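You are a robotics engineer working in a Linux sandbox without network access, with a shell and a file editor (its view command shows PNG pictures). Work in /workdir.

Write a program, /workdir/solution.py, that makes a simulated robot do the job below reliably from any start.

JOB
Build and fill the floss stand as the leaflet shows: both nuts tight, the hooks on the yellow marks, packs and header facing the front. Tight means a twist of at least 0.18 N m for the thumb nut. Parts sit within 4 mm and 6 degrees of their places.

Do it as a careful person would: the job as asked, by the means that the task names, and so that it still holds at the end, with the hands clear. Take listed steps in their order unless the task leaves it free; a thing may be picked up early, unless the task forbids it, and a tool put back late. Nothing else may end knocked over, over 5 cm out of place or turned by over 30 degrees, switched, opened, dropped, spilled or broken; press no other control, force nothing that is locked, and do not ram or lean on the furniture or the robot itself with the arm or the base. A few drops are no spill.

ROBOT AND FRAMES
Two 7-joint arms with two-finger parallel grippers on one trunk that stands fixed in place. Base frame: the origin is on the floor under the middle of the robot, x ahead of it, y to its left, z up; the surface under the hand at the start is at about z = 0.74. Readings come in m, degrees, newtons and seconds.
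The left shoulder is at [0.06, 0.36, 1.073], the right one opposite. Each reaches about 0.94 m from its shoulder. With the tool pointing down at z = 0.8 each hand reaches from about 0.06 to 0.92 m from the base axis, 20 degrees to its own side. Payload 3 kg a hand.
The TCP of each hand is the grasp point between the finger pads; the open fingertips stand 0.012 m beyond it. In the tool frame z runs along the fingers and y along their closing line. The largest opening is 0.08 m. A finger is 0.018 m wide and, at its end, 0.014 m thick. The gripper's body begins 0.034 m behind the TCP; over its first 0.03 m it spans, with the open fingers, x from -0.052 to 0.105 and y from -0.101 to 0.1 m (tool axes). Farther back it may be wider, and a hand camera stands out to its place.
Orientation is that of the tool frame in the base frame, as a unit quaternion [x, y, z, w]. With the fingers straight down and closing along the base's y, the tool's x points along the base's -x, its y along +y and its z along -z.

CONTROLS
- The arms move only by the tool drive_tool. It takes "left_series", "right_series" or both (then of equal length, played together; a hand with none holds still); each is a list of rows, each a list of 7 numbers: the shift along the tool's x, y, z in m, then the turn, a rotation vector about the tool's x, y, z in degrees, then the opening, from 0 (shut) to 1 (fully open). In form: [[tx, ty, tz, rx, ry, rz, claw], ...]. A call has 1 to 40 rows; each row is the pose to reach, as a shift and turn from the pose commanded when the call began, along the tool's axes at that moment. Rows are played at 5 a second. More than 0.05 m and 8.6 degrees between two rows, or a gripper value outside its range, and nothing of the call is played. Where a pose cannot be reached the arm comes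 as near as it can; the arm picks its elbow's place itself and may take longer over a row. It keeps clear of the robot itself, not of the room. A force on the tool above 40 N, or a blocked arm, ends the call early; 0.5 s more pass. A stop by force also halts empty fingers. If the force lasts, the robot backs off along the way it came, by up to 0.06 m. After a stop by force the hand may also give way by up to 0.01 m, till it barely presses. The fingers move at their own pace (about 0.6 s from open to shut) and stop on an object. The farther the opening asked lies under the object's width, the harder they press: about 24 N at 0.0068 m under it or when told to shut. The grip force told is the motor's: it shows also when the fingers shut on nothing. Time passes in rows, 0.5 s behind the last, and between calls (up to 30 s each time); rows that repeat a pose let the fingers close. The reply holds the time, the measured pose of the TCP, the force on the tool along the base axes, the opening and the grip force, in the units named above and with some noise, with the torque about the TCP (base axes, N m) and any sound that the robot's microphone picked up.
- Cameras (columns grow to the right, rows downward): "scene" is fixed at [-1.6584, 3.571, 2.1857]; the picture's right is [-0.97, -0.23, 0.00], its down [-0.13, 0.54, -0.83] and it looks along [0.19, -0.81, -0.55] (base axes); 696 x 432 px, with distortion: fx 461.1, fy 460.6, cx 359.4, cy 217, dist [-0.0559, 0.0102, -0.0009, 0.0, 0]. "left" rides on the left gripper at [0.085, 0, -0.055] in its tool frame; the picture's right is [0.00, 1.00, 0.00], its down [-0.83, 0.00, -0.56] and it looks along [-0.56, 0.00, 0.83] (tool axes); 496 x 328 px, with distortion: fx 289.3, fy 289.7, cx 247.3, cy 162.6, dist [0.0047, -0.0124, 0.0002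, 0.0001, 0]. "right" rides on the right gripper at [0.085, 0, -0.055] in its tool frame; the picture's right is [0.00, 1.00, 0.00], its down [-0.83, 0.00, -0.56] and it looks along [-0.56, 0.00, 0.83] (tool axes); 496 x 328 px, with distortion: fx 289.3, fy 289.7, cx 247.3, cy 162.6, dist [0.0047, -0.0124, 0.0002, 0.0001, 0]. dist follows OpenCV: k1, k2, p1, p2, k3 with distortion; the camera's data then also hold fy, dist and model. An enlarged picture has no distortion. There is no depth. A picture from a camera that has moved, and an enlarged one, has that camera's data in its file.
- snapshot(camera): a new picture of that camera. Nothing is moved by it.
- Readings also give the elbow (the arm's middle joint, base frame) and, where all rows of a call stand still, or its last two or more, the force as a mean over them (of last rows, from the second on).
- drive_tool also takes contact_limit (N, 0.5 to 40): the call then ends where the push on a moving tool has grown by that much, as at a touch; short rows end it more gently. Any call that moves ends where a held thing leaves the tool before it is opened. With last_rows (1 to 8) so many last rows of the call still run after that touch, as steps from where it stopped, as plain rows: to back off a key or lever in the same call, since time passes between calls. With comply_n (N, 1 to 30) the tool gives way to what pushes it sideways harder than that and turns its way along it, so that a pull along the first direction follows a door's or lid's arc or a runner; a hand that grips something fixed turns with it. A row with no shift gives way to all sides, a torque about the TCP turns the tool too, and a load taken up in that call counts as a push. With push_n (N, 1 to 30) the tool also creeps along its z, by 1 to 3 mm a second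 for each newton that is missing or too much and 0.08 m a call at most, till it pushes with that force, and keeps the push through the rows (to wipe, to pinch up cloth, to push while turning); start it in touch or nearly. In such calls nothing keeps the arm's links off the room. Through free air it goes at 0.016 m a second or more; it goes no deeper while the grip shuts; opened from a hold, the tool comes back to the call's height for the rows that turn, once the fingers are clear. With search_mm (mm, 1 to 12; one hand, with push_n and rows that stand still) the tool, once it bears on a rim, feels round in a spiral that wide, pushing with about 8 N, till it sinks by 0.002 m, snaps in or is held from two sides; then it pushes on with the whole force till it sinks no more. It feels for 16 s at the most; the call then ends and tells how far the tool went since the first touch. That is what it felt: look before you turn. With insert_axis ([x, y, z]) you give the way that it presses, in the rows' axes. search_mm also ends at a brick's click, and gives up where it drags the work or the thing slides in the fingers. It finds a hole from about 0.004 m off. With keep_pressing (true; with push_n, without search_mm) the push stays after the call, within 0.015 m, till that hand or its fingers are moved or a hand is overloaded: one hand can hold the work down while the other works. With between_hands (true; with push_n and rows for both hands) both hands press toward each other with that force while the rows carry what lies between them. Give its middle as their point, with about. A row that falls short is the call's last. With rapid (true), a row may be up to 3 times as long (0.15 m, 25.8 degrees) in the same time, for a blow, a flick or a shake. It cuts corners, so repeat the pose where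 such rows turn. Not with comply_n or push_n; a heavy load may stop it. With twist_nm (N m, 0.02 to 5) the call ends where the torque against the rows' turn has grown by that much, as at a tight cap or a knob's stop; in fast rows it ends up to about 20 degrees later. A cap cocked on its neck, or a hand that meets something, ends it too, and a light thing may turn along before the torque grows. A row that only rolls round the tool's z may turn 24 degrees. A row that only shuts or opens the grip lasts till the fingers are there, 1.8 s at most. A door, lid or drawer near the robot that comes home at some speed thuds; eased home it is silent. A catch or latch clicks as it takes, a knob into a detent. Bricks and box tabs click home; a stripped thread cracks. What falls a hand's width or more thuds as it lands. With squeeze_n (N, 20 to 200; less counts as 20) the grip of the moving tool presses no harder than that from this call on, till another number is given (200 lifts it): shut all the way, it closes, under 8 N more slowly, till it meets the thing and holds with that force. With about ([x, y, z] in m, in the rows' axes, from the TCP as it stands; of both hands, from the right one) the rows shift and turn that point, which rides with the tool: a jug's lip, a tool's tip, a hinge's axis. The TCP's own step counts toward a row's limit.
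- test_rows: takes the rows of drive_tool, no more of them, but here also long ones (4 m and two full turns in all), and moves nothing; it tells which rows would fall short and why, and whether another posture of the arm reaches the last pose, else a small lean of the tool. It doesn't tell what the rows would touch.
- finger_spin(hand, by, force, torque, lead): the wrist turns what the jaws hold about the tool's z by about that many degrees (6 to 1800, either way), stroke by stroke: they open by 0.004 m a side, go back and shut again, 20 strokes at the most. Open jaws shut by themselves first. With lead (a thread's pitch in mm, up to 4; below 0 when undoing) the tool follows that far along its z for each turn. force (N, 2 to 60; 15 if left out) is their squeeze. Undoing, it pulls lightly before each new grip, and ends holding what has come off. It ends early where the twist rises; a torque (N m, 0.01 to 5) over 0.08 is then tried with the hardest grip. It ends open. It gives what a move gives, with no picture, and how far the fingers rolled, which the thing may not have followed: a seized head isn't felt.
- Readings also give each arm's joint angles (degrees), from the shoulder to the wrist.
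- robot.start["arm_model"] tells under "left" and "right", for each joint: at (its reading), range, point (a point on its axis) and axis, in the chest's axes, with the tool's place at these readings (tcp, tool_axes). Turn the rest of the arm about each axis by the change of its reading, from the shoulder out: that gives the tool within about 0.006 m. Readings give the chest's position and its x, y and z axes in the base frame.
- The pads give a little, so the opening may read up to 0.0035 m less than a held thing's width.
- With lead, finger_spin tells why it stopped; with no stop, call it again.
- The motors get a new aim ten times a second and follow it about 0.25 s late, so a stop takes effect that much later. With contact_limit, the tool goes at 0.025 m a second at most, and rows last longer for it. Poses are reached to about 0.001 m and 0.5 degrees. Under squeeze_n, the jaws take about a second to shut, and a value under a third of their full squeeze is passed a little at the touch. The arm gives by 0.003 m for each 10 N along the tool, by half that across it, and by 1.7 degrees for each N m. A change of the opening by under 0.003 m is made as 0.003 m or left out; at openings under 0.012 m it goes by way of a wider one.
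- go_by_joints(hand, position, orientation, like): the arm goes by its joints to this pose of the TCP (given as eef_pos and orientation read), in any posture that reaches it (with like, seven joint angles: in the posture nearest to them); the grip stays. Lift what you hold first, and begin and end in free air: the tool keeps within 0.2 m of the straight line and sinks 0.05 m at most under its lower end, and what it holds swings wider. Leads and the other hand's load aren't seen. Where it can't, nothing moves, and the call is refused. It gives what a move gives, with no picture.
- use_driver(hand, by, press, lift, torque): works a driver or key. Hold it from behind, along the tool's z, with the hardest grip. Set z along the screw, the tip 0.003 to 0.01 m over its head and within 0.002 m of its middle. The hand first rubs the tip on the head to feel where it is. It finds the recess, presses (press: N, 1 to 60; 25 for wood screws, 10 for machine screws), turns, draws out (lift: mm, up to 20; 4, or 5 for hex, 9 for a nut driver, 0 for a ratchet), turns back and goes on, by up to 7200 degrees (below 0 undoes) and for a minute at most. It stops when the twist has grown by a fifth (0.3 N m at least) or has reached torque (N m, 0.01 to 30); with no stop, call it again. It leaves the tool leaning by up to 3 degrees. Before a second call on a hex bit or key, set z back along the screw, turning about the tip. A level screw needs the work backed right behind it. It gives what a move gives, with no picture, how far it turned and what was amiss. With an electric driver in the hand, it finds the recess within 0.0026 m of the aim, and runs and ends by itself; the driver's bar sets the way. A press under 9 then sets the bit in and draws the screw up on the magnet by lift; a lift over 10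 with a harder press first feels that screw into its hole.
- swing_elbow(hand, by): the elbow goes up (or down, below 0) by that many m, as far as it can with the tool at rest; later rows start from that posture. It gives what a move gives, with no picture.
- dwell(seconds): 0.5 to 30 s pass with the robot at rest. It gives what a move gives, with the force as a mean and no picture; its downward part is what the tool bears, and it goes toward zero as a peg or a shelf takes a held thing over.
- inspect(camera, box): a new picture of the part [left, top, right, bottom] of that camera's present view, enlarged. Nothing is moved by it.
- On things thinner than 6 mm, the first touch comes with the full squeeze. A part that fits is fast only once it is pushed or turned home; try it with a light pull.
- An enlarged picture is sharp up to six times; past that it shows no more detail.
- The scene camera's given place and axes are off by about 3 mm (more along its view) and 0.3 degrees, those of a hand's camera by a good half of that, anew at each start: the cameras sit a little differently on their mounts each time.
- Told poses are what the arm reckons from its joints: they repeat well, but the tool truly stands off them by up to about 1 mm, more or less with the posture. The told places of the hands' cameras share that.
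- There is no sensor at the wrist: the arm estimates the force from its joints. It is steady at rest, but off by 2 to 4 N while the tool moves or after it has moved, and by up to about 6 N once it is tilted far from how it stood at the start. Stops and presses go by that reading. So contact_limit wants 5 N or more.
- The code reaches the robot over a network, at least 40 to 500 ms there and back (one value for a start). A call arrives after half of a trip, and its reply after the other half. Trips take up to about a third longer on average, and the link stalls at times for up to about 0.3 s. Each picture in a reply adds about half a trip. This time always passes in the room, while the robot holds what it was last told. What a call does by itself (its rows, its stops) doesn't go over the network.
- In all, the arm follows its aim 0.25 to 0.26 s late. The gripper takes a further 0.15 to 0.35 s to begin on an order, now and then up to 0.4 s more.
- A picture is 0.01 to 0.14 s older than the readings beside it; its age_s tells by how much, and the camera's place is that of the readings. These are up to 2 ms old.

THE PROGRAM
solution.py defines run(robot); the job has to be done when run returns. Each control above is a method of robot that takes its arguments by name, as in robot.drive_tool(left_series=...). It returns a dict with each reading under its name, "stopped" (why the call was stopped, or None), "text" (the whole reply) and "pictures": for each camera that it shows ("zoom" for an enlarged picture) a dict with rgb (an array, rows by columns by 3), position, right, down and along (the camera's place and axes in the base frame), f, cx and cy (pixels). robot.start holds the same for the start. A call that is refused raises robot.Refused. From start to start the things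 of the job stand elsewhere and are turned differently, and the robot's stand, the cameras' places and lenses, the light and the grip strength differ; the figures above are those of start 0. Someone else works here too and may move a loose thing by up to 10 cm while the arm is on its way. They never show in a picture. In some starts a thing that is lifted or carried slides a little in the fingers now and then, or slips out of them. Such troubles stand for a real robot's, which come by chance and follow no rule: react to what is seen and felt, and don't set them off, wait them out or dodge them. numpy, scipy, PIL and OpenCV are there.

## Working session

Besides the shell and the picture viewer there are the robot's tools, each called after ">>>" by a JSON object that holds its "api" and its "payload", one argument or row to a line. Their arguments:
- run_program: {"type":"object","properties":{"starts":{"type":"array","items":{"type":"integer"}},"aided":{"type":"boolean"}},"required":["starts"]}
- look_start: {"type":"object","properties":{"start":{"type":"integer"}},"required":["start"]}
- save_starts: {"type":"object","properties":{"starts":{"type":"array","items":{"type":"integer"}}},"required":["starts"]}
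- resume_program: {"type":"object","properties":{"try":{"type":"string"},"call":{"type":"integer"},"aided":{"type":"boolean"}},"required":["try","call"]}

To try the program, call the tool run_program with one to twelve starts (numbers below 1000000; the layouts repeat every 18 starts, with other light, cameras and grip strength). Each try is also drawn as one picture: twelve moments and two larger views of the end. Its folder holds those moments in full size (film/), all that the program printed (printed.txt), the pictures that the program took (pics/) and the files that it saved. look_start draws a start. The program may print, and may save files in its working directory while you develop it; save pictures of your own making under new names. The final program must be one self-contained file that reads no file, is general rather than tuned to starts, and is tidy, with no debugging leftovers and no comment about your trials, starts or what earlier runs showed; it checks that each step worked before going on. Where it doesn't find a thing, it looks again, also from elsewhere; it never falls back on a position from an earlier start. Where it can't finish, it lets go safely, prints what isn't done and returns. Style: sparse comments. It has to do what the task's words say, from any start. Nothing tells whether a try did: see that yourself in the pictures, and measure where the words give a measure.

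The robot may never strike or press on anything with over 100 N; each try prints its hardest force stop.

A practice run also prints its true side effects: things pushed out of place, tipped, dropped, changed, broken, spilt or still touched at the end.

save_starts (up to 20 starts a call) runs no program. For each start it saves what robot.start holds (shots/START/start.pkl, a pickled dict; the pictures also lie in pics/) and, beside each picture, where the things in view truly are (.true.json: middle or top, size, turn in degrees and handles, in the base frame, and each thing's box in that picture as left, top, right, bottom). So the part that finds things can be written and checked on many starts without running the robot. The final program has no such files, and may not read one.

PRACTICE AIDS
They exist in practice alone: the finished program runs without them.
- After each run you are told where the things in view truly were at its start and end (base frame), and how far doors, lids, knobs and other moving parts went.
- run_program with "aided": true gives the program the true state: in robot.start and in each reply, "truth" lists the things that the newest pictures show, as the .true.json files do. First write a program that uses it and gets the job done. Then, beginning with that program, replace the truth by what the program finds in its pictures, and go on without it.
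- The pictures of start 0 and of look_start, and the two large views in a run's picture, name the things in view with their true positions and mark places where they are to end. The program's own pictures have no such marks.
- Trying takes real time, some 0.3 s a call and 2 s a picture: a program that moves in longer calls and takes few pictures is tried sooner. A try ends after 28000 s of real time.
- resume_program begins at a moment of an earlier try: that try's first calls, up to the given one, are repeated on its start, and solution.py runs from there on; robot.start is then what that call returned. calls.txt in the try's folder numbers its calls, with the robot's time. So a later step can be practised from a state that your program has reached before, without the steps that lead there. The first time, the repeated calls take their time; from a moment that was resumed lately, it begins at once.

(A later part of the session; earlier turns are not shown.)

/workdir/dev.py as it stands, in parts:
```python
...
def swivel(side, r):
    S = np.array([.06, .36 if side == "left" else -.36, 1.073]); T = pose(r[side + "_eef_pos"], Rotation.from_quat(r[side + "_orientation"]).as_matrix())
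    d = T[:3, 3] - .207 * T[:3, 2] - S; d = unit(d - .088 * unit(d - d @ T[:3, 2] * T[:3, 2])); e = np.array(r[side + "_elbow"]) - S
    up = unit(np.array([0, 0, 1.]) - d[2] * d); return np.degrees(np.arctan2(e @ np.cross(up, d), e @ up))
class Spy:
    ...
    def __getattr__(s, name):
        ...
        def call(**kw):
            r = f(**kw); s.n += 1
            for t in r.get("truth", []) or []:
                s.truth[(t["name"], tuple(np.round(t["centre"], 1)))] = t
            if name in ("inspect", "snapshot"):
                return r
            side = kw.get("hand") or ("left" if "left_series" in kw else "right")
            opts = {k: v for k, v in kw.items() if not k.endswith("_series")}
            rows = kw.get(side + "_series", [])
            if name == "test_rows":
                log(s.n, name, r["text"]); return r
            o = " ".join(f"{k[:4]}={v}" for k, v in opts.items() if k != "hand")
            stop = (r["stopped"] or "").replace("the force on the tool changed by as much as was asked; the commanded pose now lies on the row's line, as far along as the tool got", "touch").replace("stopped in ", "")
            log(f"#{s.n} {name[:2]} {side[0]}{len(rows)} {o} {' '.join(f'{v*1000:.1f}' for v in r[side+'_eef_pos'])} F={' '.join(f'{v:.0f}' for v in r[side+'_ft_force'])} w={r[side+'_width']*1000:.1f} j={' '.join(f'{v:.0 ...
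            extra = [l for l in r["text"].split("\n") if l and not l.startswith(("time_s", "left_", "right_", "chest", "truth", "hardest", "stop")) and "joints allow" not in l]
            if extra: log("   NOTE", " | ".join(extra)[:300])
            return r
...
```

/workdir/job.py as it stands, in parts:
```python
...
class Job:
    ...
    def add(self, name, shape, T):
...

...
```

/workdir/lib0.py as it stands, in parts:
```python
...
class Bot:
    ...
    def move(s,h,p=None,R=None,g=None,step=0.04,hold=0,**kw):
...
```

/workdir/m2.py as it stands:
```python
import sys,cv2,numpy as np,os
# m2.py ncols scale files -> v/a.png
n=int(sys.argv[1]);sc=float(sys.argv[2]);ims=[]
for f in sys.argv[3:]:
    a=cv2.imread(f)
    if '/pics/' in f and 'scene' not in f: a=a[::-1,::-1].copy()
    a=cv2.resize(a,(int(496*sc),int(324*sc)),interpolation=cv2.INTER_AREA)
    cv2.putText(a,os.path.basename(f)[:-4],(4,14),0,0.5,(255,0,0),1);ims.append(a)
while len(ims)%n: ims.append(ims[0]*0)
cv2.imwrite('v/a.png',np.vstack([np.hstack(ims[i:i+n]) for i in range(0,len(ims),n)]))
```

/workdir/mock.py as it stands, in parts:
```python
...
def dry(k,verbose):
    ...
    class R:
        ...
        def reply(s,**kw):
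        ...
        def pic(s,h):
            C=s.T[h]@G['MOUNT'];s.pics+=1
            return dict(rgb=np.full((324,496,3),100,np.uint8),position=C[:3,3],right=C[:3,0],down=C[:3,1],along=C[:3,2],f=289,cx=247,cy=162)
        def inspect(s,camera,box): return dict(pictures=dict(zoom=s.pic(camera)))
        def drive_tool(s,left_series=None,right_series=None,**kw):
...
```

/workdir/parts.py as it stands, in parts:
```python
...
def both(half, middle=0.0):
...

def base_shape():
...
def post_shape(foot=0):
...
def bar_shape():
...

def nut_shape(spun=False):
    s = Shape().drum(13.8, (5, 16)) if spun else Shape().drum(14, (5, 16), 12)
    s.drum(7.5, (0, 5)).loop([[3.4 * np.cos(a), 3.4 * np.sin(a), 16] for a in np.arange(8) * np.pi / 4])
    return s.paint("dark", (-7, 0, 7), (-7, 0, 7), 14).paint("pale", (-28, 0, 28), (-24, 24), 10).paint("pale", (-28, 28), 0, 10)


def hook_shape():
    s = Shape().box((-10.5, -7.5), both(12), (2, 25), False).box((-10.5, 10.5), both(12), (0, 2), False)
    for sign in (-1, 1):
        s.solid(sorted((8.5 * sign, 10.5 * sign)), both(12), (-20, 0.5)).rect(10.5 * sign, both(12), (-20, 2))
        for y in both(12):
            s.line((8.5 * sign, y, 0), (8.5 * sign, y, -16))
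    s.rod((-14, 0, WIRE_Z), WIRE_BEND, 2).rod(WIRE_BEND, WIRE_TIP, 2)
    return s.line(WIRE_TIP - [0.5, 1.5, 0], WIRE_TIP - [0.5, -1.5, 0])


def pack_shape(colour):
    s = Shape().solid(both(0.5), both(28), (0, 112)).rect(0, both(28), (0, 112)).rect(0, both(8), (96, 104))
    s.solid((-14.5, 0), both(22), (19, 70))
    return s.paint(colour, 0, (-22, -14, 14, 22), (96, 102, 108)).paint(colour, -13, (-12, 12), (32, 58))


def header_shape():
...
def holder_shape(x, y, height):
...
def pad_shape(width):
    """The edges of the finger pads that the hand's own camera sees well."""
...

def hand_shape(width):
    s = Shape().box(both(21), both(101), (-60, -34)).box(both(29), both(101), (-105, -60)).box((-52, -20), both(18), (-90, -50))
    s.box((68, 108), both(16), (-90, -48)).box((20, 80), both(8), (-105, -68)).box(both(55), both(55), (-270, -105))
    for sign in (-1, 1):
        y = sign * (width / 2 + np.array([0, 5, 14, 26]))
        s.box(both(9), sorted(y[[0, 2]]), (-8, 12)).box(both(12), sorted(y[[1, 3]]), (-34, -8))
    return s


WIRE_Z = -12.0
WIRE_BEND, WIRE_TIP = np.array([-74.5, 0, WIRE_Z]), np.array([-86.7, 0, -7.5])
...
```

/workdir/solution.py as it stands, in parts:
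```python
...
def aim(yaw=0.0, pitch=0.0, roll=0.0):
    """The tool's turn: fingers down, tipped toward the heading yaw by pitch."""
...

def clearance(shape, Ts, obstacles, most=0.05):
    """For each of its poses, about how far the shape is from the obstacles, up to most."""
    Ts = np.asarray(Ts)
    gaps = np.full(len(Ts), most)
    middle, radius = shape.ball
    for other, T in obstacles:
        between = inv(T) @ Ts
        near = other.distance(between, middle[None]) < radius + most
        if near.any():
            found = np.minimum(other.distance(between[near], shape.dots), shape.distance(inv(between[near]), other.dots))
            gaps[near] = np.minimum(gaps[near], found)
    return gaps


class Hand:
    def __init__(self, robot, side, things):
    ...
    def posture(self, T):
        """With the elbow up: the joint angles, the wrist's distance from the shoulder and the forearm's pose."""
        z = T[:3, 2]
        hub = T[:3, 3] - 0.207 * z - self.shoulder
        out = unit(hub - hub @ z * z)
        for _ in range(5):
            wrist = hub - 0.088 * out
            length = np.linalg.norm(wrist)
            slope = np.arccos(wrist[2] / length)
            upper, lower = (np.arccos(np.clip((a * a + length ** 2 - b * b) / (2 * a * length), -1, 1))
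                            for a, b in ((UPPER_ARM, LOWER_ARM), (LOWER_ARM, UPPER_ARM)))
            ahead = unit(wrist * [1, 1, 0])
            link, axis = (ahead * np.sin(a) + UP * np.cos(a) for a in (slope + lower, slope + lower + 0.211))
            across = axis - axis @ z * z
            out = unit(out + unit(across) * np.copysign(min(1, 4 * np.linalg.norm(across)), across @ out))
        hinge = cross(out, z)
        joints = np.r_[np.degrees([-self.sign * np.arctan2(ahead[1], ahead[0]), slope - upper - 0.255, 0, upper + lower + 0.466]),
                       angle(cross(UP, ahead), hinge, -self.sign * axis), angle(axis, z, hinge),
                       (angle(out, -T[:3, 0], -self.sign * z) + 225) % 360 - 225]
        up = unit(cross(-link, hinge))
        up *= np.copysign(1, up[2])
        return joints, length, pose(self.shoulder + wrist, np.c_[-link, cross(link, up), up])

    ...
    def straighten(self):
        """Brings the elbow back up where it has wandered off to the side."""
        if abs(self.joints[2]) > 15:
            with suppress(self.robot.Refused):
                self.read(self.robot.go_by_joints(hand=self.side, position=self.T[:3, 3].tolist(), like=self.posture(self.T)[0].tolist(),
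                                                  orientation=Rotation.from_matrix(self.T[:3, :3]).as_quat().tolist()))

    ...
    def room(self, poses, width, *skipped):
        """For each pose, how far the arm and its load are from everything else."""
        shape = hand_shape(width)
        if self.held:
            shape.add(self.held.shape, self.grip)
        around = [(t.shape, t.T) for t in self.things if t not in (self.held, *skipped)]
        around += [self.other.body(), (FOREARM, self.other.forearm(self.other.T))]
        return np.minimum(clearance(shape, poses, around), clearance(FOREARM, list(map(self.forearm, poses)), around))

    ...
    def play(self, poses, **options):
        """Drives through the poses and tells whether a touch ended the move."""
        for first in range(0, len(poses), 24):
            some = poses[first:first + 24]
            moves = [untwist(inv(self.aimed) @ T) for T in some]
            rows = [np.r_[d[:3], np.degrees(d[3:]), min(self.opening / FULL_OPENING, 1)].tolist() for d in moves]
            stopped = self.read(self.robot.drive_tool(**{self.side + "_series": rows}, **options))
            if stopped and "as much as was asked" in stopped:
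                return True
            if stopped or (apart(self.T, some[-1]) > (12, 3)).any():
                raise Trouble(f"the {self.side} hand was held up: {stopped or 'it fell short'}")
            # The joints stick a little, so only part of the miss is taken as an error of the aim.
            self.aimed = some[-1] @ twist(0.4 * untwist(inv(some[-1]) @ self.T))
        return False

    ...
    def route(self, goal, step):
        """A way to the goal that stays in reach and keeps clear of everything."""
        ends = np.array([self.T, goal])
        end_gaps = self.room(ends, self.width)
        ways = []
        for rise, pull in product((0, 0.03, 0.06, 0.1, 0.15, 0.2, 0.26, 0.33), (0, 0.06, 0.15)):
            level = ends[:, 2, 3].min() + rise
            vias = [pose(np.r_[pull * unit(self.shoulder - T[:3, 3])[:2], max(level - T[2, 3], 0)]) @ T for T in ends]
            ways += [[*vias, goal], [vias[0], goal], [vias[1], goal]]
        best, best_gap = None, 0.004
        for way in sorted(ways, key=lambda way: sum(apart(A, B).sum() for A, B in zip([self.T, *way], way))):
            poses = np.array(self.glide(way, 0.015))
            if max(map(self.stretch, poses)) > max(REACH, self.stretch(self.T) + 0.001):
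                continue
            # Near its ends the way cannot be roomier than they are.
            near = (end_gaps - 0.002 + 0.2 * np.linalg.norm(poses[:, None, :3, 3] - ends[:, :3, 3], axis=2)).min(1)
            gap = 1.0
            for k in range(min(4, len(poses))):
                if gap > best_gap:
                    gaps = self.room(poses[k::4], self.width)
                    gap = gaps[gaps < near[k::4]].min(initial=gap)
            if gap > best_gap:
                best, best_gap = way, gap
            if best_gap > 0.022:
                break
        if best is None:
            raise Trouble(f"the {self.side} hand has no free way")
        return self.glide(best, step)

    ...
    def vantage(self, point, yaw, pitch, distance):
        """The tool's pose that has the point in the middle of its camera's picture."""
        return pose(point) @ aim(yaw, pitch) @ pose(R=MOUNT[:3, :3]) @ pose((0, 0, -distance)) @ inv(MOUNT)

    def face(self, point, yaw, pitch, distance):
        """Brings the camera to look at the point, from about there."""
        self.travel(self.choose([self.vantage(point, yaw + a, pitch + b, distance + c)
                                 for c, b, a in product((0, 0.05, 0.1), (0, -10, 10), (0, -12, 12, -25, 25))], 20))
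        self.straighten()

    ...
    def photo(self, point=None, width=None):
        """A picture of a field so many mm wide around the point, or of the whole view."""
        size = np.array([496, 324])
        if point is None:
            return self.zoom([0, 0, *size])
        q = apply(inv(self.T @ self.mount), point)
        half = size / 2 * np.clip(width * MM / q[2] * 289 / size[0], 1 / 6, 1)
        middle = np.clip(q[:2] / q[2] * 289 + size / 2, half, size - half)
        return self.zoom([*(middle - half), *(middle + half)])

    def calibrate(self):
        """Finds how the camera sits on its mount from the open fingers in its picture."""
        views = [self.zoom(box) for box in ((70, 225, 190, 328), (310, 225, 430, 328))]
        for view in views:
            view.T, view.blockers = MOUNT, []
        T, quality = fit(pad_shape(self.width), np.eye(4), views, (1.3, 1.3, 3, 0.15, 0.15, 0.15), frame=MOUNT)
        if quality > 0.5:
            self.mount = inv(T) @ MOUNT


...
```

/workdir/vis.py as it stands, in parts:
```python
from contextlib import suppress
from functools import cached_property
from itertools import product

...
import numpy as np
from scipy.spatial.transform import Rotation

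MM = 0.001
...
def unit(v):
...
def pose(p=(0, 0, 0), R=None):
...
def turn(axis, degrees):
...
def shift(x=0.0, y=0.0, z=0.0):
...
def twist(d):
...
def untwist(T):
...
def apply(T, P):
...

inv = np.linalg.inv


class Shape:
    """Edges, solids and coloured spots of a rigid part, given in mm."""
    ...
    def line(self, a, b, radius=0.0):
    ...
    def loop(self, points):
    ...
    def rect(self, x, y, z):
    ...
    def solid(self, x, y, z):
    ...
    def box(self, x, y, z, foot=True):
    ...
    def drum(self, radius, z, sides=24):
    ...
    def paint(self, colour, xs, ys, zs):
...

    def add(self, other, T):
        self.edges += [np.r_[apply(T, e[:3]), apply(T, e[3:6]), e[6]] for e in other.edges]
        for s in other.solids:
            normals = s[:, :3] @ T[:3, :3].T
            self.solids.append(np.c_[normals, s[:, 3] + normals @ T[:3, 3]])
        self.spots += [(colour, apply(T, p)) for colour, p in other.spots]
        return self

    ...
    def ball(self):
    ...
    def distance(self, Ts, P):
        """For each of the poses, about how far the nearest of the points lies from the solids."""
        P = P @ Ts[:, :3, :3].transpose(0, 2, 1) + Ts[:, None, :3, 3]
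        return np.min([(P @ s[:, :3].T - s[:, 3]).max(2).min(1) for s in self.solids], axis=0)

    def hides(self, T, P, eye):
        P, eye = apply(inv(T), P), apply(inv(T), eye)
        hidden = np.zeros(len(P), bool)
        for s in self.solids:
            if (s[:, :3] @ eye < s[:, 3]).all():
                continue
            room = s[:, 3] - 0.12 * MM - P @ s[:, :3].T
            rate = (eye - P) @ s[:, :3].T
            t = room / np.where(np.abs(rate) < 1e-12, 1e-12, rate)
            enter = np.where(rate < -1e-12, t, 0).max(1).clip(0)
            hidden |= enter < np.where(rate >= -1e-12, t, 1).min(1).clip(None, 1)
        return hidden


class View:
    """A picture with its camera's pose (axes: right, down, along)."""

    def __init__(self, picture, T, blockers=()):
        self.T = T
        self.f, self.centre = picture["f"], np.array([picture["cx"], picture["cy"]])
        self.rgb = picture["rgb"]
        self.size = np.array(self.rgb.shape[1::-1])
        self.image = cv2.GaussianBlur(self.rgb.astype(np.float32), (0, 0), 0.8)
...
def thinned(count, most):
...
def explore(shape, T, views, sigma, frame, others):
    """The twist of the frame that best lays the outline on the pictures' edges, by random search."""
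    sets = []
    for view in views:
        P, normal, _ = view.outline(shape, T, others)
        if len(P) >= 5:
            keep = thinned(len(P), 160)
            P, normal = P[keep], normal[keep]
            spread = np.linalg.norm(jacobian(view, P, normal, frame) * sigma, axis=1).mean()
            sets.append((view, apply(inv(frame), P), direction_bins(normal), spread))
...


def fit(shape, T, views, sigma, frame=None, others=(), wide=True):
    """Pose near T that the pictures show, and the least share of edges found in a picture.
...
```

```bash
cd /workdir && grep -h "fit.*\(HOOK \|green\|blue\|pink\)" runs/016_start2/log.txt | tail -24 | cut -c1-110; python3 m2.py 3 1 runs/020_start7/fit070_0.jpg runs/020_start7/fit071_0.jpg runs/020_start8/fit080_0.jpg runs/016_start2/fit076_0.jpg runs/016_start2/fit076_1.jpg runs/016_start2/fit077_0.jpg
```

```text
   fit65 HOOK q=0.91 d=0.7 -0.1 -0.1 r=0.2 0.8 0.6 at=727.5 353.6 780.1
   fit68 HOOK q=0.86 d=-1.3 -1.1 -0.8 r=0.1 0.2 -0.1 at=760.9 72.1 941.3
   fit69 HOOK q=0.81 d=0.9 -0.0 -0.3 r=0.7 0.9 -0.0 at=764.0 73.3 907.7
   fit71 green q=0.99 d=0.9 0.5 0.1 r=-0.1 2.1 -0.3 at=616.1 -302.5 744.1
   fit72 green q=0.83 d=1.6 0.0 -0.0 r=0.0 -0.4 0.4 at=617.7 -302.5 744.0
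   fit73 HOOK q=0.70 d=3.3 -2.5 0.1 r=-0.0 0.1 0.0 at=766.5 70.9 908.0
   fit74 HOOK q=0.70 d=3.0 -0.2 -0.6 r=0.0 0.0 -0.0 at=766.1 73.1 907.4
   fit75 green q=0.95 d=-1.7 0.2 -3.1 r=-3.9 -0.1 -0.6 at=675.1 66.5 791.9
   fit76 HOOK q=0.68 d=2.9 0.1 -0.4 r=-0.0 0.0 -0.0 at=766.0 73.4 907.6
   fit77 HOOK q=0.70 d=3.1 -3.4 -0.4 r=-0.0 0.1 0.0 at=766.2 69.9 907.5
   fit78 green q=0.98 d=0.6 0.0 0.0 r=-0.2 -0.2 -0.1 at=677.3 73.2 796.1
   fit79 green q=0.74 d=0.5 -0.1 0.3 r=0.3 1.0 -0.4 at=732.7 73.3 792.7
   fit81 blue q=1.00 d=0.3 1.0 0.2 r=0.0 1.0 -0.1 at=618.2 -381.8 744.2
   fit82 blue q=0.86 d=4.0 0.1 -0.0 r=0.0 -0.4 0.7 at=622.1 -381.7 744.2
   fit83 HOOK q=0.59 d=2.7 -1.8 0.1 r=-0.0 0.1 0.0 at=765.7 -3.5 908.0
   fit84 HOOK q=0.62 d=2.4 -0.3 -0.5 r=-0.0 0.0 -0.0 at=765.5 -1.9 907.5
   fit85 blue q=0.91 d=-1.2 -0.9 0.4 r=-0.6 -0.2 -0.1 at=674.5 -3.5 797.0
   fit86 blue q=0.98 d=-0.0 -1.3 0.5 r=-0.8 1.4 0.2 at=732.1 -2.9 792.9
   fit88 pink q=1.00 d=0.2 -1.4 0.1 r=-0.1 0.0 -0.1 at=612.3 -223.6 744.1
   fit89 pink q=1.00 d=5.9 0.1 0.1 r=0.0 -0.9 -0.0 at=618.1 -223.5 744.2
   fit90 HOOK q=0.68 d=4.4 -3.1 -0.4 r=-0.0 0.1 0.0 at=767.4 -79.8 907.6
   fit91 HOOK q=0.61 d=2.0 0.3 0.0 r=0.0 0.0 0.0 at=765.0 -76.4 908.0
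   fit92 pink q=1.00 d=-3.7 0.7 0.5 r=-0.6 -0.3 -0.1 at=671.9 -76.3 796.6
   fit93 pink q=0.98 d=0.9 0.4 1.1 r=0.1 1.5 0.1 at=733.0 -76.3 793.5[ WARN:0@0.023] global loadsave.cpp:275 findDecoder imread_('runs/016_start2/fit076_1.jpg'): can't open/read file: check file path/integrity
Traceback (most recent call last):
  File "/workdir/m2.py", line 7, in <module>
    a=cv2.resize(a,(int(496*sc),int(324*sc)),interpolation=cv2.INTER_AREA)
cv2.error: OpenCV(4.12.0) /io/opencv/modules/imgproc/src/resize.cpp:4208: error: (-215:Assertion failed) !ssize.empty() in function 'resize'
```

View /workdir/v/a.png

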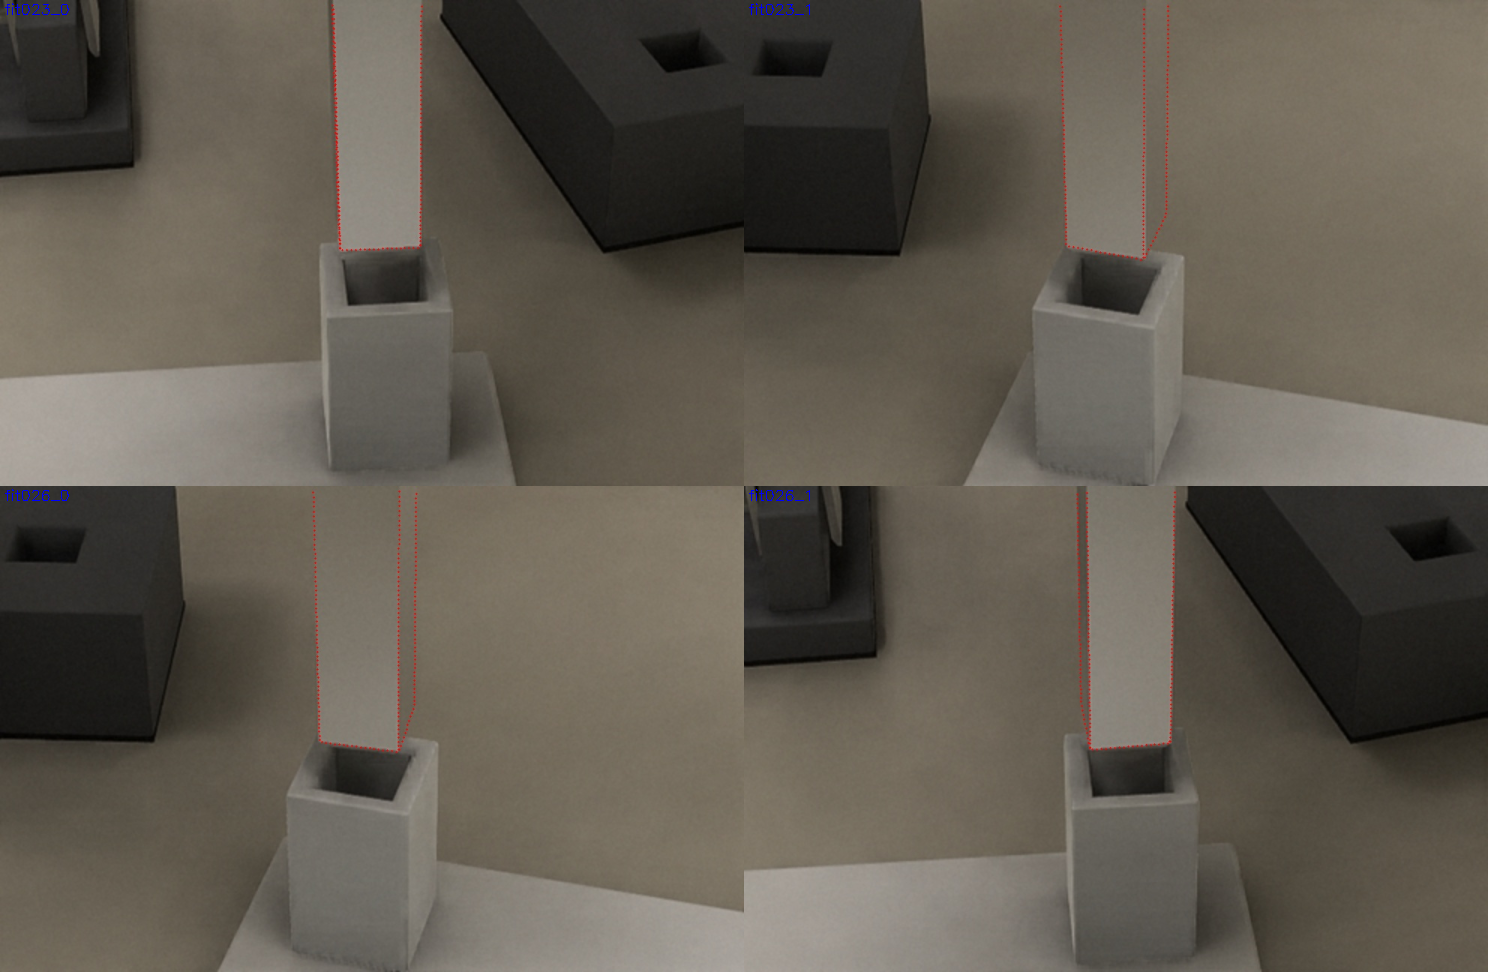

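```bash
cd /workdir && python3 m2.py 3 1 runs/020_start7/fit070_0.jpg runs/020_start7/fit071_0.jpg runs/020_start8/fit080_0.jpg runs/016_start2/fit075_0.jpg runs/016_start2/fit075_1.jpg runs/016_start2/fit089_0.jpg && echo ok
```

```text
ok
```

View /workdir/v/a.png

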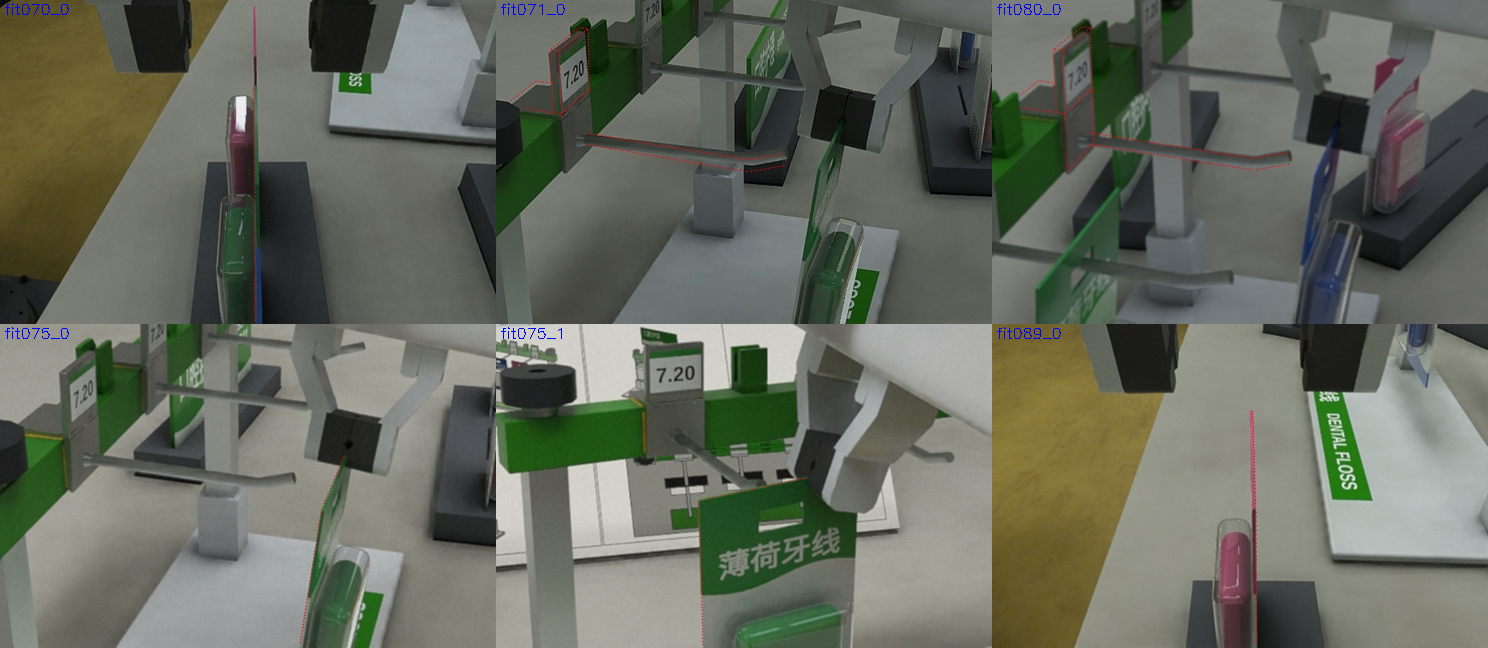

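```bash
cd /workdir && mkdir -p old && cp vis.py parts.py arm.py job.py dev.py mock.py mock_patch.py old/ && grep -B1 -A3 "fit72 " runs/016_start2/log.txt | cut -c1-120 | head -3; grep -A9 "fit72 " runs/016_start2/log.txt | tail -4 | cut -c1-120
python3 - <<'E'
s=open('/workdir/vis.py').read()
s=s.replace("from contextlib import suppress\nfrom functools import cached_property\n","from collections import namedtuple\nfrom contextlib import suppress\nfrom functools import cached_property, lru_cache\n")
s=s.replace('''            if (s[:, :3] @ eye < s[:, 3]).all():
                continue
''','''            outside = (eye @ s[:, :3].T >= s[:, 3]).any(-1)
''')
s=s.replace("hidden |= enter < np.where","hidden |= outside & (enter < np.where").replace(".min(1).clip(None, 1)\n        return hidden",".min(1).clip(None, 1))\n        return hidden")
s=s.replace('''    def add(self, other, T):''','''    def add(self, other, T=np.eye(4)):''')
open('/workdir/vis.py','w').write(s)

s=open('/workdir/parts.py').read()
a=s.index('def nut_shape'); b=s.index('def hook_shape')
s=s[:a]+'''def nut_shape():
    s = Shape().drum(13.8, (5, 16)).drum(7.5, (0, 5))
    s.loop([[3.4 * np.cos(a), 3.4 * np.sin(a), 16] for a in np.arange(8) * np.pi / 4])
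    return s.paint("dark", (-7, 0, 7), (-7, 0, 7), 14).paint("pale", (-28, 0, 28), (-24, 24), 10).paint("pale", (-28, 28), 0, 10)


'''+s[b:]
s=s.replace('''    s = Shape().solid(both(0.5), both(28), (0, 112)).rect(0, both(28), (0, 112)).rect(0, both(8), (96, 104))
    s.solid((-14.5, 0), both(22), (19, 70))
''','''    s = Shape().solid(both(0.4), both(28), (0, 112)).solid((-14.5, 0), both(22), (19, 70))
    for x in both(0.4):
        s.rect(x, both(28), (0, 112)).rect(x, both(8), (96, 104))
''')
s=s.replace("def hand_shape(width):","@lru_cache\ndef hand_shape(width):")
a=s.index('WIRE_Z = -12.0')
s=s[:a]+'''Grasp = namedtuple("Grasp", "T thickness flaw lean", defaults=(0, np.eye(4)))


class Kind:
    """A sort of part: the best grasps, all places to pinch it, the turns that leave it the same and how it may lie."""

    def __init__(self, name, shape, usual, pinches, rests, symmetry=1, lift=30):
        self.name, self.shape, self.pinches, self.rests, self.lift = name, shape, pinches, rests, lift
        self.twins = [turn("z", 360 * k / symmetry) for k in range(symmetry)]
        self.usual = [grasp._replace(T=twin @ grasp.T) for grasp in usual for twin in self.twins]

    @cached_property
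    def grasps(self):
        grasps = list(self.usual)
        for point, axis, thickness, flaw in self.pinches:
            frame = shift(*point) @ dict(x=turn("z", 90), y=np.eye(4), z=turn("x", 90))[axis]
            for back in (0, 4, 8):
                poses = np.array([frame @ turn("YZ", [a, b]) @ shift(z=-back) for a in range(0, 360, 12) for b in (0, 180)])
                shut, wide = (clearance(hand_shape(thickness + more), poses, [(self.shape, np.eye(4))]) for more in (1, PLAY))
                grasps += [Grasp(twin @ T, thickness, 1 + flaw + back / 4)
                           for T in poses[(shut > 0.1 * MM) & (wide > 2.5 * MM)] for twin in self.twins]
        return grasps


TABLE_Z = 0.74
PLAY = 16  # how much wider than a part the fingers open
WIRE_Z, DROOP = -12.0, 2.2
WIRE_BEND, WIRE_TIP = np.array([-74.5, 0, WIRE_Z]), np.array([-86.7, 0, -7.5])
BASE, POST, BAR, NUT, HOOK, HEADER = base_shape(), post_shape(), bar_shape(), nut_shape(), hook_shape(), header_shape()
POST_BLOCK = holder_shape(both(30), 60, 36).paint("dark", (-20, 20), (-52, 0, 52), 36)
HOOK_HOLDER = holder_shape((-42, 18), 95, 12).box(both(7.5), both(90), (12, 40)).paint("dark", 0, (-84, -31, 31, 84), 38)
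PACK_HOLDER = holder_shape(both(30), 117.5, 20)
HEADER_HOLDER = holder_shape(both(25), 102.5, 20)
POST_SLOTS = [shift(0, y, 6) for y in (-33, 33)]
HOOK_SLOTS = [shift(0, y, 40.6) @ turn("y", -4) for y in (-62, 0, 62)]
PACK_SLOTS = [shift(-4.3, y, 4) @ turn("y", -1) for y in (-80, 0, 80)]
HEADER_SLOT = shift(0, 0, 4)
TABLE = Shape().solid((450, 1300), both(900), (0, 734)).line((1300, 0, 0), (1300, 0, 1))
FOREARM = Shape().box((-35, 260), both(110), (-58, 70)).box((-58, -35), both(100), both(35)).box((260, 440), both(70), (-60, 110))

POST_KIND = Kind("post", POST,
                 [Grasp(shift(z=127) @ aim(0, pitch), 15, flaw) for pitch, flaw in ((40, 0), (30, .3), (48, .5))],
                 [((0, 0, z), "y", 15, flaw) for z, flaw in ((125, 0), (100, 0), (60, 0), (25, 1))],
                 [turn("y", 90), np.eye(4)], symmetry=4, lift=45)
BAR_KIND = Kind("bar", BAR,
                [Grasp(shift(z=18) @ aim(90, pitch), 16, flaw) for pitch, flaw in ((8, 0), (0, .3), (18, .5))],
                [((0, y, 10), axis, thickness, y / 60) for y in (0, 70) for axis, thickness in (("x", 16), ("z", 20))],
                [np.eye(4), turn("y", 90)], symmetry=2, lift=45)
NUT_KIND = Kind("nut", NUT,
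                [Grasp(shift(z=17.5) @ aim(), 27)]
                + [Grasp(shift(z=17.5) @ turn("ZY", [swing, -tilt]) @ aim(yaw) @ shift(z=-tilt / 7), 27, tilt / 20)
                   for tilt in (12, 20, *range(26, 44, 2)) for swing in (0, 10, 20) for yaw in (0, 180)],
                [((0, 0, 10.5), "y", 27.3, 0)], [np.eye(4), turn("y", 90), turn("y", 180)], symmetry=12)
HOOK_KIND = Kind("hook", HOOK,
                 [Grasp(shift(-9, 0, 19) @ aim(yaw, pitch), 3, abs(pitch - 18) / 20) for pitch in (18, 22, 14, 6) for yaw in (-90, 90)],
                 [((-9, 0, 16), "x", 3, 0), ((0, 0, -7), "x", 21, 0), ((0, 0, -6), "y", 24, 1),
                  *(((x, 0, WIRE_Z), axis, 4, 1) for x in (-32, -58) for axis in "yz")],
                 [turn("YX", [0, 90]), turn("YX", [0, -90]), turn("y", -5), turn("y", 90), turn("y", 203)], lift=35)
PACK_COLOURS = ("green", "blue", "pink")  # from left to right, as on the leaflet
PACK_KINDS = [Kind(f"{colour} pack", pack_shape(colour),
                   [Grasp(shift(0, -19 * side, 113) @ aim(90 * side, pitch), 1, abs(pitch - 15) / 20) for pitch in (15, 8, 25) for side in (1, -1)],
                   [*(((0, y, z), "x", 1, 0.5) for y in both(21) for z in (104, 84, 8)),
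                    ((-8, 0, 44.5), "y", 44, 0), ((-8, 0, 44.5), "z", 51, 0.5), ((0, 0, 45), "y", 56, 3)],
                   [turn("y", 90), turn("y", -90)]) for colour in PACK_COLOURS]
HEADER_KIND = Kind("header", HEADER,
                   [Grasp(shift(0, y, 76) @ aim(yaw, pitch), 2.5, lean / 4 + abs(y) / 100 + abs(pitch - 15) / 30, turn("y", -lean))
                    for lean in (0, 3, 5, 7, 9, 11, 13) for y in (0, -25, -50, 25) for pitch in (15, 8, 25) for yaw in (90, -90)],
                   [((0, y, z), "x", 2.5, 0) for y, z in ((0, 72), (0, 8), *product((-82, 82), (8, 40, 72)))],
                   [turn("y", 90), turn("y", -90)])
'''
open('/workdir/parts.py','w').write(s)

# geometry helpers move to vis.py
s=open('/workdir/vis.py').read()
s=s.replace('''inv = np.linalg.inv
''','''def aim(yaw=0.0, pitch=0.0):
    """The tool's turn: fingers down, tipped toward the heading yaw by pitch."""
    return turn("ZY", [yaw, 180 - pitch])


def heading(T):
    return np.degrees(np.arctan2(T[1, 0], T[0, 0]))


def raised(T, mm):
    return shift(z=mm) @ T


def apart(A, B):
    """The distance (mm) and the angle (degrees) between two poses."""
    d = untwist(inv(A) @ B)
    return np.array([np.linalg.norm(d[:3]) / MM, np.degrees(np.linalg.norm(d[3:]))])


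def cross(a, b):
    return np.array([a[1] * b[2] - a[2] * b[1], a[2] * b[0] - a[0] * b[2], a[0] * b[1] - a[1] * b[0]])


def angle(a, b, axis):
    return np.degrees(np.arctan2(cross(a, b) @ axis, a @ b))


def wrapped(degrees, middle=0.0):
    return (degrees - middle + 180) % 360 + middle - 180
''')
s=s.replace("from scipy.spatial","from numpy.linalg import inv\nfrom scipy.spatial")
s=s.replace('''class View:''','''def clearance(shape, Ts, obstacles, most=0.05):
    """For each of its poses, about how far the shape is from the obstacles, up to most."""
    Ts = np.asarray(Ts)
    gaps = np.full(len(Ts), most)
    middle, radius = shape.ball
    for other, T in obstacles:
        between = inv(T) @ Ts
        near = other.distance(between, middle[None]) < radius + most
        if near.any():
            found = np.minimum(other.distance(between[near], shape.dots), shape.distance(inv(between[near]), other.dots))
            gaps[near] = np.minimum(gaps[near], found)
    return gaps


class View:''')
s=s.replace('''        return np.min([(P @ s[:, :3].T - s[:, 3]).max(2).min(1) for s in self.solids], axis=0)''',
'''        P = P.astype(np.float32).transpose(0, 2, 1)
        return np.min([(s[:, :3] @ P - s[:, 3:]).max(1).min(1) for s in map(np.float32, self.solids)], axis=0)''')
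open('/workdir/vis.py','w').write(s)
E
cat > arm.py <<'E'


UP = np.array([0.0, 0.0, 1.0])
MOUNT = shift(85, 0, -55) @ turn("y", -np.degrees(np.arctan2(85, 125))) @ turn("z", 90)
FULL_OPENING = 80
UPPER_ARM, LOWER_ARM, REACH = 0.3266, 0.3928, 0.7175


class Trouble(Exception):
    pass


class Thing:
    """Something in the room. It moves with its parent: a holder, the stand or a hand."""

    def __init__(self, name, shape, T, parent=None):
        self.name, self.shape, self.parent = name, shape, parent
        self.T = T

    @property
    def T(self):
        return self.parent.T @ self.local if self.parent else self.local

    @T.setter
    def T(self, T):
        self.local = inv(self.parent.T) @ T if self.parent else T

    def attach(self, parent, T):
        self.parent = parent
        self.T = T

    def at(self, x=0.0, y=0.0, z=0.0):
        return (self.T @ shift(x, y, z))[:3, 3]

    def middle(self):
        return apply(self.T, self.shape.ball[0])

    def dots(self, point, radius):
        dots = apply(self.T, self.shape.dots)
        return dots[np.linalg.norm(dots - point, axis=1) < radius]


def camera_pose(picture):
    axes = np.array([picture[k] for k in ("right", "down", "along")]).T
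    return pose(picture["position"], Rotation.from_matrix(axes).as_matrix())


class Hand:
    def __init__(self, robot, side, things):
        self.robot, self.side, self.things = robot, side, things
        self.sign = 1 if side == "left" else -1
        self.shoulder = np.array([0.06, 0.36 * self.sign, 1.073])
        self.other = self.thickness = None
        self.read(robot.start)
        self.opening = self.width
        self.mount = MOUNT
        self.offset = pose((self.T @ MOUNT)[:3, 3] - robot.start["pictures"][side]["position"])

    @property
    def held(self):
        return next((thing for thing in self.things if thing.parent is self), None)

    def read(self, reply):
        self.T = pose(reply[self.side + "_eef_pos"], Rotation.from_quat(reply[self.side + "_orientation"]).as_matrix())
        self.aimed = self.T
        self.width = reply[self.side + "_width"] / MM
        self.joints = np.array(reply[self.side + "_joint angles"])
        return reply["stopped"] or ""

    def bearing(self, point):
        return np.degrees(np.arctan2(point[1] - self.shoulder[1], point[0] - self.shoulder[0]))

    def posture(self, T):
        """With the elbow up: the joint angles, the wrist's distance from the shoulder and the forearm's pose."""
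        z = T[:3, 2]
        hub = T[:3, 3] - 0.207 * z - self.shoulder
        out = unit(hub - hub @ z * z)
        for _ in range(5):
            wrist = hub - 0.088 * out
            length = np.linalg.norm(wrist)
            slope = np.arccos(wrist[2] / length)
            upper, lower = (np.arccos(max(-1, min(1, (a * a + length ** 2 - b * b) / (2 * a * length))))
                            for a, b in ((UPPER_ARM, LOWER_ARM), (LOWER_ARM, UPPER_ARM)))
            ahead = unit(wrist * [1, 1, 0])
            link, axis = (ahead * np.sin(a) + UP * np.cos(a) for a in (slope + lower, slope + lower + 0.211))
            across = axis - axis @ z * z
            out = unit(out + unit(across) * np.copysign(min(1, 4 * np.linalg.norm(across)), across @ out))
        hinge = cross(out, z)
        joints = np.r_[np.degrees([-self.sign * np.arctan2(ahead[1], ahead[0]), slope - upper - 0.255, 0, upper + lower + 0.466]),
                       angle(cross(UP, ahead), hinge, -self.sign * axis), angle(axis, z, hinge),
                       wrapped(angle(out, -T[:3, 0], -self.sign * z), -45)]
        up = unit(cross(-link, hinge))
        up *= np.copysign(1, up[2])
        return joints, length, pose(self.shoulder + wrist, np.c_[-link, cross(link, up), up])

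    def strain(self, T):
        """Below 1 where the pose is in reach, and the lower the easier for the arm."""
        joints, length, _ = self.posture(T)
        return max(*np.abs(joints[3:] - [0, 0, 72, -45]) / [165, 150, 97, 150], 1 + 8 * (length - REACH + 0.003))

    def body(self, T=None, width=None):
        T = self.T if T is None else T
        return [(hand_shape(round(width or self.width)), T), (FOREARM, self.posture(T)[2])]

    def room(self, poses, width, *skipped):
        """For each pose, how far the arm and its load are from everything else."""
        shape = hand_shape(round(width))
        if self.held and self.held not in skipped:
            shape = Shape().add(shape).add(self.held.shape, self.held.local)
        around = [(t.shape, t.T) for t in self.things if t not in (self.held, *skipped)] + [(TABLE, np.eye(4))]
        if self.other not in skipped:
            around += self.other.body()
        return np.minimum(clearance(shape, poses, around), clearance(FOREARM, [self.posture(T)[2] for T in poses], around))

    def leeway(self, poses, width, *skipped):
        """Like room, but -1 where a pose is out of reach or meets the table."""
        poses = np.reshape(poses, (-1, 4, 4))
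        good = (poses[:, 2, :3] @ hand_shape(round(width)).dots.T).min(1) + poses[:, 2, 3] > TABLE_Z + 1.2 * MM
        good[good] = [self.strain(T) < 1 for T in poses[good]]
        gaps = np.full(len(poses), -1.0)
        if good.any():
            gaps[good] = self.room(poses[good], width, *skipped)
        return gaps

    def glide(self, goals, step, unwind=False):
        """Poses on straight lines through the goals; with unwind, turning the way that the last joint can."""
        stations = []
        for T in (self.aimed, *goals):
            R = Rotation.from_matrix((T @ inv(aim()))[:3, :3])
            yaw = np.degrees(2 * np.arctan2(*R.as_quat()[2:]))
            joints = self.posture(T)[0]
            yaw = wrapped(yaw, self.sign * (joints[6] - joints[0]) if unwind or not stations else stations[-1][5])
            tilt = (Rotation.from_euler("z", -yaw, degrees=True) * R).as_rotvec(degrees=True)
            stations.append(np.r_[T[:3, 3], tilt[:2], yaw])
        poses = []
        for a, b in zip(stations, stations[1:]):
            count = int(np.ceil(max(np.linalg.norm((b - a)[:3]) / step, np.linalg.norm((b - a)[3:]) / 7) - 1e-6))
            poses += [pose(v[:3]) @ turn("z", v[5]) @ twist(np.radians([0, 0, 0, *v[3:5], 0])) @ aim()
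                      for v in np.linspace(a, b, count + 1)[1:]]
        return poses or [self.aimed]

    def play(self, poses, **options):
        """Drives through the poses and tells whether a touch ended the move."""
        for first in range(0, len(poses), 24):
            some = poses[first:first + 24]
            moves = [untwist(inv(self.aimed) @ T) for T in some]
            rows = [np.r_[d[:3], np.degrees(d[3:]), min(self.opening / FULL_OPENING, 1)].tolist() for d in moves]
            stopped = self.read(self.robot.drive_tool(**{self.side + "_series": rows}, **options))
            part = self.held
            if part and ("left the tool" in stopped or self.width < self.thickness - 3):
                self.lose()
                raise Trouble(f"the {part.name} slipped out of the fingers")
            if "as much as was asked" in stopped:
                return True
            if stopped and "left the tool" not in stopped or (apart(self.T, some[-1]) > (12, 3)).any():
                raise Trouble(f"the {self.side} hand was held up ({stopped or 'it fell short'})")
            # The joints stick a little, so only part of the miss is taken as an error of the aim.
            self.aimed = some[-1] @ twist(0.4 * untwist(inv(some[-1]) @ self.T))
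        return False

    def lose(self):
        part = self.held
        part.attach(None, part.T)
        self.things.remove(part)

    def go(self, *goals, step=0.02, **options):
        return self.play(self.glide(goals, step), **options)

    def feel(self, *goals, force=8, step=0.004):
        return self.go(*goals, step=step, contact_limit=force)

    def settle(self, goal):
        for _ in range(3):
            if (apart(self.T, goal) > (0.45, 0.35)).any():
                self.go(goal, step=0.004)

    def open(self, width):
        if abs(width - self.opening) > 1:
            self.opening = width
            self.play([self.aimed])

    def route(self, goal):
        """Stations on a way to the goal that stays in reach and keeps clear of everything."""
        ends = np.array([self.T, goal])
        end_gaps = self.room(ends, self.width)
        most_strain = max(1.025, self.strain(self.T) + 0.01)
        ways = []
        for back, rise, pull in product((0, 0.07), (0, 0.03, 0.06, 0.1, 0.15, 0.2, 0.26, 0.33), (0, 0.06, 0.15)):
            level = ends[:, 2, 3].min() + rise
            a, b = ends @ pose((0, 0, -back))
            vias = [pose(np.r_[pull * unit(self.shoulder - T[:3, 3])[:2], max(level - T[2, 3], 0)]) @ T for T in (a, b)]
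            ways += [[a, *middle, b, goal] for middle in (vias, vias[:1], vias[1:])]
        best, best_gap = None, 0.004
        for way in sorted(ways, key=lambda way: sum(apart(A, B).sum() for A, B in zip([self.T, *way], way))):
            poses = np.array(self.glide(way, 0.015, unwind=True))
            # Near its ends the way cannot be roomier than they are.
            near = (end_gaps - 0.002 + 0.2 * np.linalg.norm(poses[:, None, :3, 3] - ends[:, :3, 3], axis=2)).min(1)
            gap = 1.0
            for k in range(min(4, len(poses))):
                if gap > best_gap:
                    gaps = self.room(poses[k::4], self.width)
                    gap = gaps[gaps < near[k::4]].min(initial=gap) if max(map(self.strain, poses[k::4])) < most_strain else 0
            if gap > best_gap:
                best, best_gap = way, gap
            if best_gap > 0.022:
                break
        if best is None:
            raise Trouble(f"the {self.side} hand has no free way")
        return best

    def travel(self, goal):
        if (apart(self.T, goal) > (2, 1)).any():
            self.play(self.glide(self.route(goal), 0.025 if self.held else 0.04, unwind=True))

    def straighten(self, most=70):
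        """Brings the elbow back up where it has wandered off to the side."""
        like = self.posture(self.T)[0]
        if not self.held and 15 < np.abs(self.joints - like).max() < most:
            with suppress(self.robot.Refused):
                self.read(self.robot.go_by_joints(hand=self.side, position=self.T[:3, 3].tolist(), like=like.tolist(),
                                                  orientation=Rotation.from_matrix(self.T[:3, :3]).as_quat().tolist()))

    def park(self):
        self.travel(pose((0.68, 0.46 * self.sign, 1.1)) @ aim())
        self.straighten(360)

    def vantage(self, point, yaw, pitch, distance):
        """The tool's pose that has the point in the middle of its camera's picture."""
        return pose(point) @ aim(yaw, pitch) @ pose(R=MOUNT[:3, :3]) @ pose((0, 0, -distance)) @ inv(MOUNT)

    def face(self, point, yaw, pitch, distance):
        """Brings the camera to look at the point, from about there."""
        poses = [self.vantage(point, yaw + a, pitch + b, distance + c)
                 for c, b, a in product((0, 0.05, 0.1, 0.2), (0, -10, 10, 25), (0, -12, 12, -25, 25))]
        gaps = self.leeway(poses, self.width)
        if gaps.max() < 5 * MM:
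            raise Trouble(f"the {self.side} hand finds no place to look from")
        self.travel(poses[np.argmax(np.minimum(gaps, 20 * MM))])
        self.straighten()

    def vantages(self, point, subjects, pitches, distance):
        """Two poses that show the most of the subjects (things, each with points on it) from different sides."""
        poses = np.array([self.vantage(point, self.bearing(point) + yaw, pitch, distance + more)
                          for more, pitch, yaw in product((0, 0.05, 0.12), pitches, range(-90, 91, 15))])
        poses = poses[self.leeway(poses, self.width) > 20 * MM]
        if not len(poses):
            raise Trouble(f"the {self.side} hand finds no place to look from")
        eyes = (poses @ MOUNT)[:, :3, 3]
        worth = np.linalg.norm(eyes - point, axis=1) ** -0.5 * (1 - 0.3 * np.array([*map(self.strain, poses)]) ** 4)
        for subject, dots in subjects:
            dots = dots[thinned(len(dots), 40)]
            P, origins = np.tile(dots, (len(eyes), 1)), np.repeat(eyes, len(dots), axis=0)
            covers = [(t.shape, t.T) for t in self.things if t is not subject] + self.other.body()
            hidden = np.any([shape.hides(T, P, origins) for shape, T in covers], axis=0)
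            worth *= 1.02 - hidden.reshape(len(eyes), -1).mean(1)
        rays = unit(eyes - point)
        spread = np.linalg.norm(np.cross(rays[:, None], rays), axis=2).clip(0.05, 0.8)
        pair = np.unravel_index(np.argmax(np.outer(worth, worth) * spread), spread.shape)
        return sorted(poses[list(pair)], key=lambda T: apart(self.T, T).sum())

    def zoom(self, box):
        picture = self.robot.inspect(camera=self.side, box=[int(round(b)) for b in box])["pictures"]["zoom"]
        tool = self.offset @ camera_pose(picture) @ inv(MOUNT)
        return View(picture, tool @ self.mount, [self.body()[0], self.other.body()[0]])

    def photo(self, point=None, width=None):
        """A picture of a field so many mm wide around the point, or of the whole view."""
        size = np.array([496, 324])
        if point is None:
            return self.zoom([0, 0, *size])
        q = apply(inv(self.T @ self.mount), point)
        half = size / 2 * np.clip(width * MM / q[2] * 289 / size[0], 1 / 6, 1)
        middle = np.clip(q[:2] / q[2] * 289 + size / 2, half, size - half)
        return self.zoom([*(middle - half), *(middle + half)])

    def calibrate(self):
        """Finds how the camera sits on its mount from the open fingers in its picture."""
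        views = [self.zoom(box) for box in ((70, 225, 190, 328), (310, 225, 430, 328))]
        for view in views:
            view.T, view.blockers = MOUNT, []
        T, quality = fit(pad_shape(self.width), np.eye(4), views, (1.3, 1.3, 3, 0.15, 0.15, 0.15), frame=MOUNT)
        if quality > 0.5:
            self.mount = inv(T) @ MOUNT
E
python3 - <<'E'
import time
exec(''.join(open('/workdir/'+f).read() for f in('vis.py','parts.py','arm.py')))
print(aim(30,20).round(3)); print((turn("ZYX",[30,-20,0])@pose(R=np.diag([-1.,1,-1]))).round(3))
for k in (POST_KIND,BAR_KIND,NUT_KIND,HOOK_KIND,PACK_KINDS[0],HEADER_KIND):
    t=time.time();g=k.grasps;print(k.name,len(k.usual),len(g),round(time.time()-t,1),{t:sum(x.thickness==t for x in g) for t in {x.thickness for x in g}})
E
```

```text
#257 dr r14  619.2 -334.3 905.3 F=1 -2 2 w=25.7 
   fit72 green q=0.83 d=1.6 0.0 -0.0 r=0.0 -0.4 0.4 at=617.7 -302.5 744.0
#259 dr r1  620.8 -329.1 888.2 F=2 -2 4 w=25.7 
#264 dr r1  662.7 54.5 908.3 F=0 -1 0 w=0.4 
#265 dr l12  640.1 271.1 1036.6 F=-1 3 -0 w=20.0 
   fit73 HOOK q=0.70 d=3.3 -2.5 0.1 r=-0.0 0.1 0.0 at=766.5 70.9 908.0
#267 dr l9  474.5 175.8 1013.5 F=-1 2 0 w=20.0 
[[-0.814 -0.5    0.296  0.   ]
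 [-0.47   0.866  0.171  0.   ]
 [-0.342  0.    -0.94   0.   ]
 [ 0.     0.     0.     1.   ]]
[[-0.814 -0.5    0.296  0.   ]
 [-0.47   0.866  0.171  0.   ]
 [-0.342  0.    -0.94   0.   ]
 [ 0.     0.     0.     1.   ]]
post 12 1476 0.1 {15: 1476}
bar 6 486 0.1 {16: 218, 20: 268}
nut 804 2964 0.1 {27.3: 2160, 27: 804}
hook 8 612 0.1 {24: 131, 3: 64, 4: 417}
green pack 6 438 0.1 {56: 116, 1: 314, 51: 4, 44: 4}
header 168 664 0.1 {2.5: 664}
```

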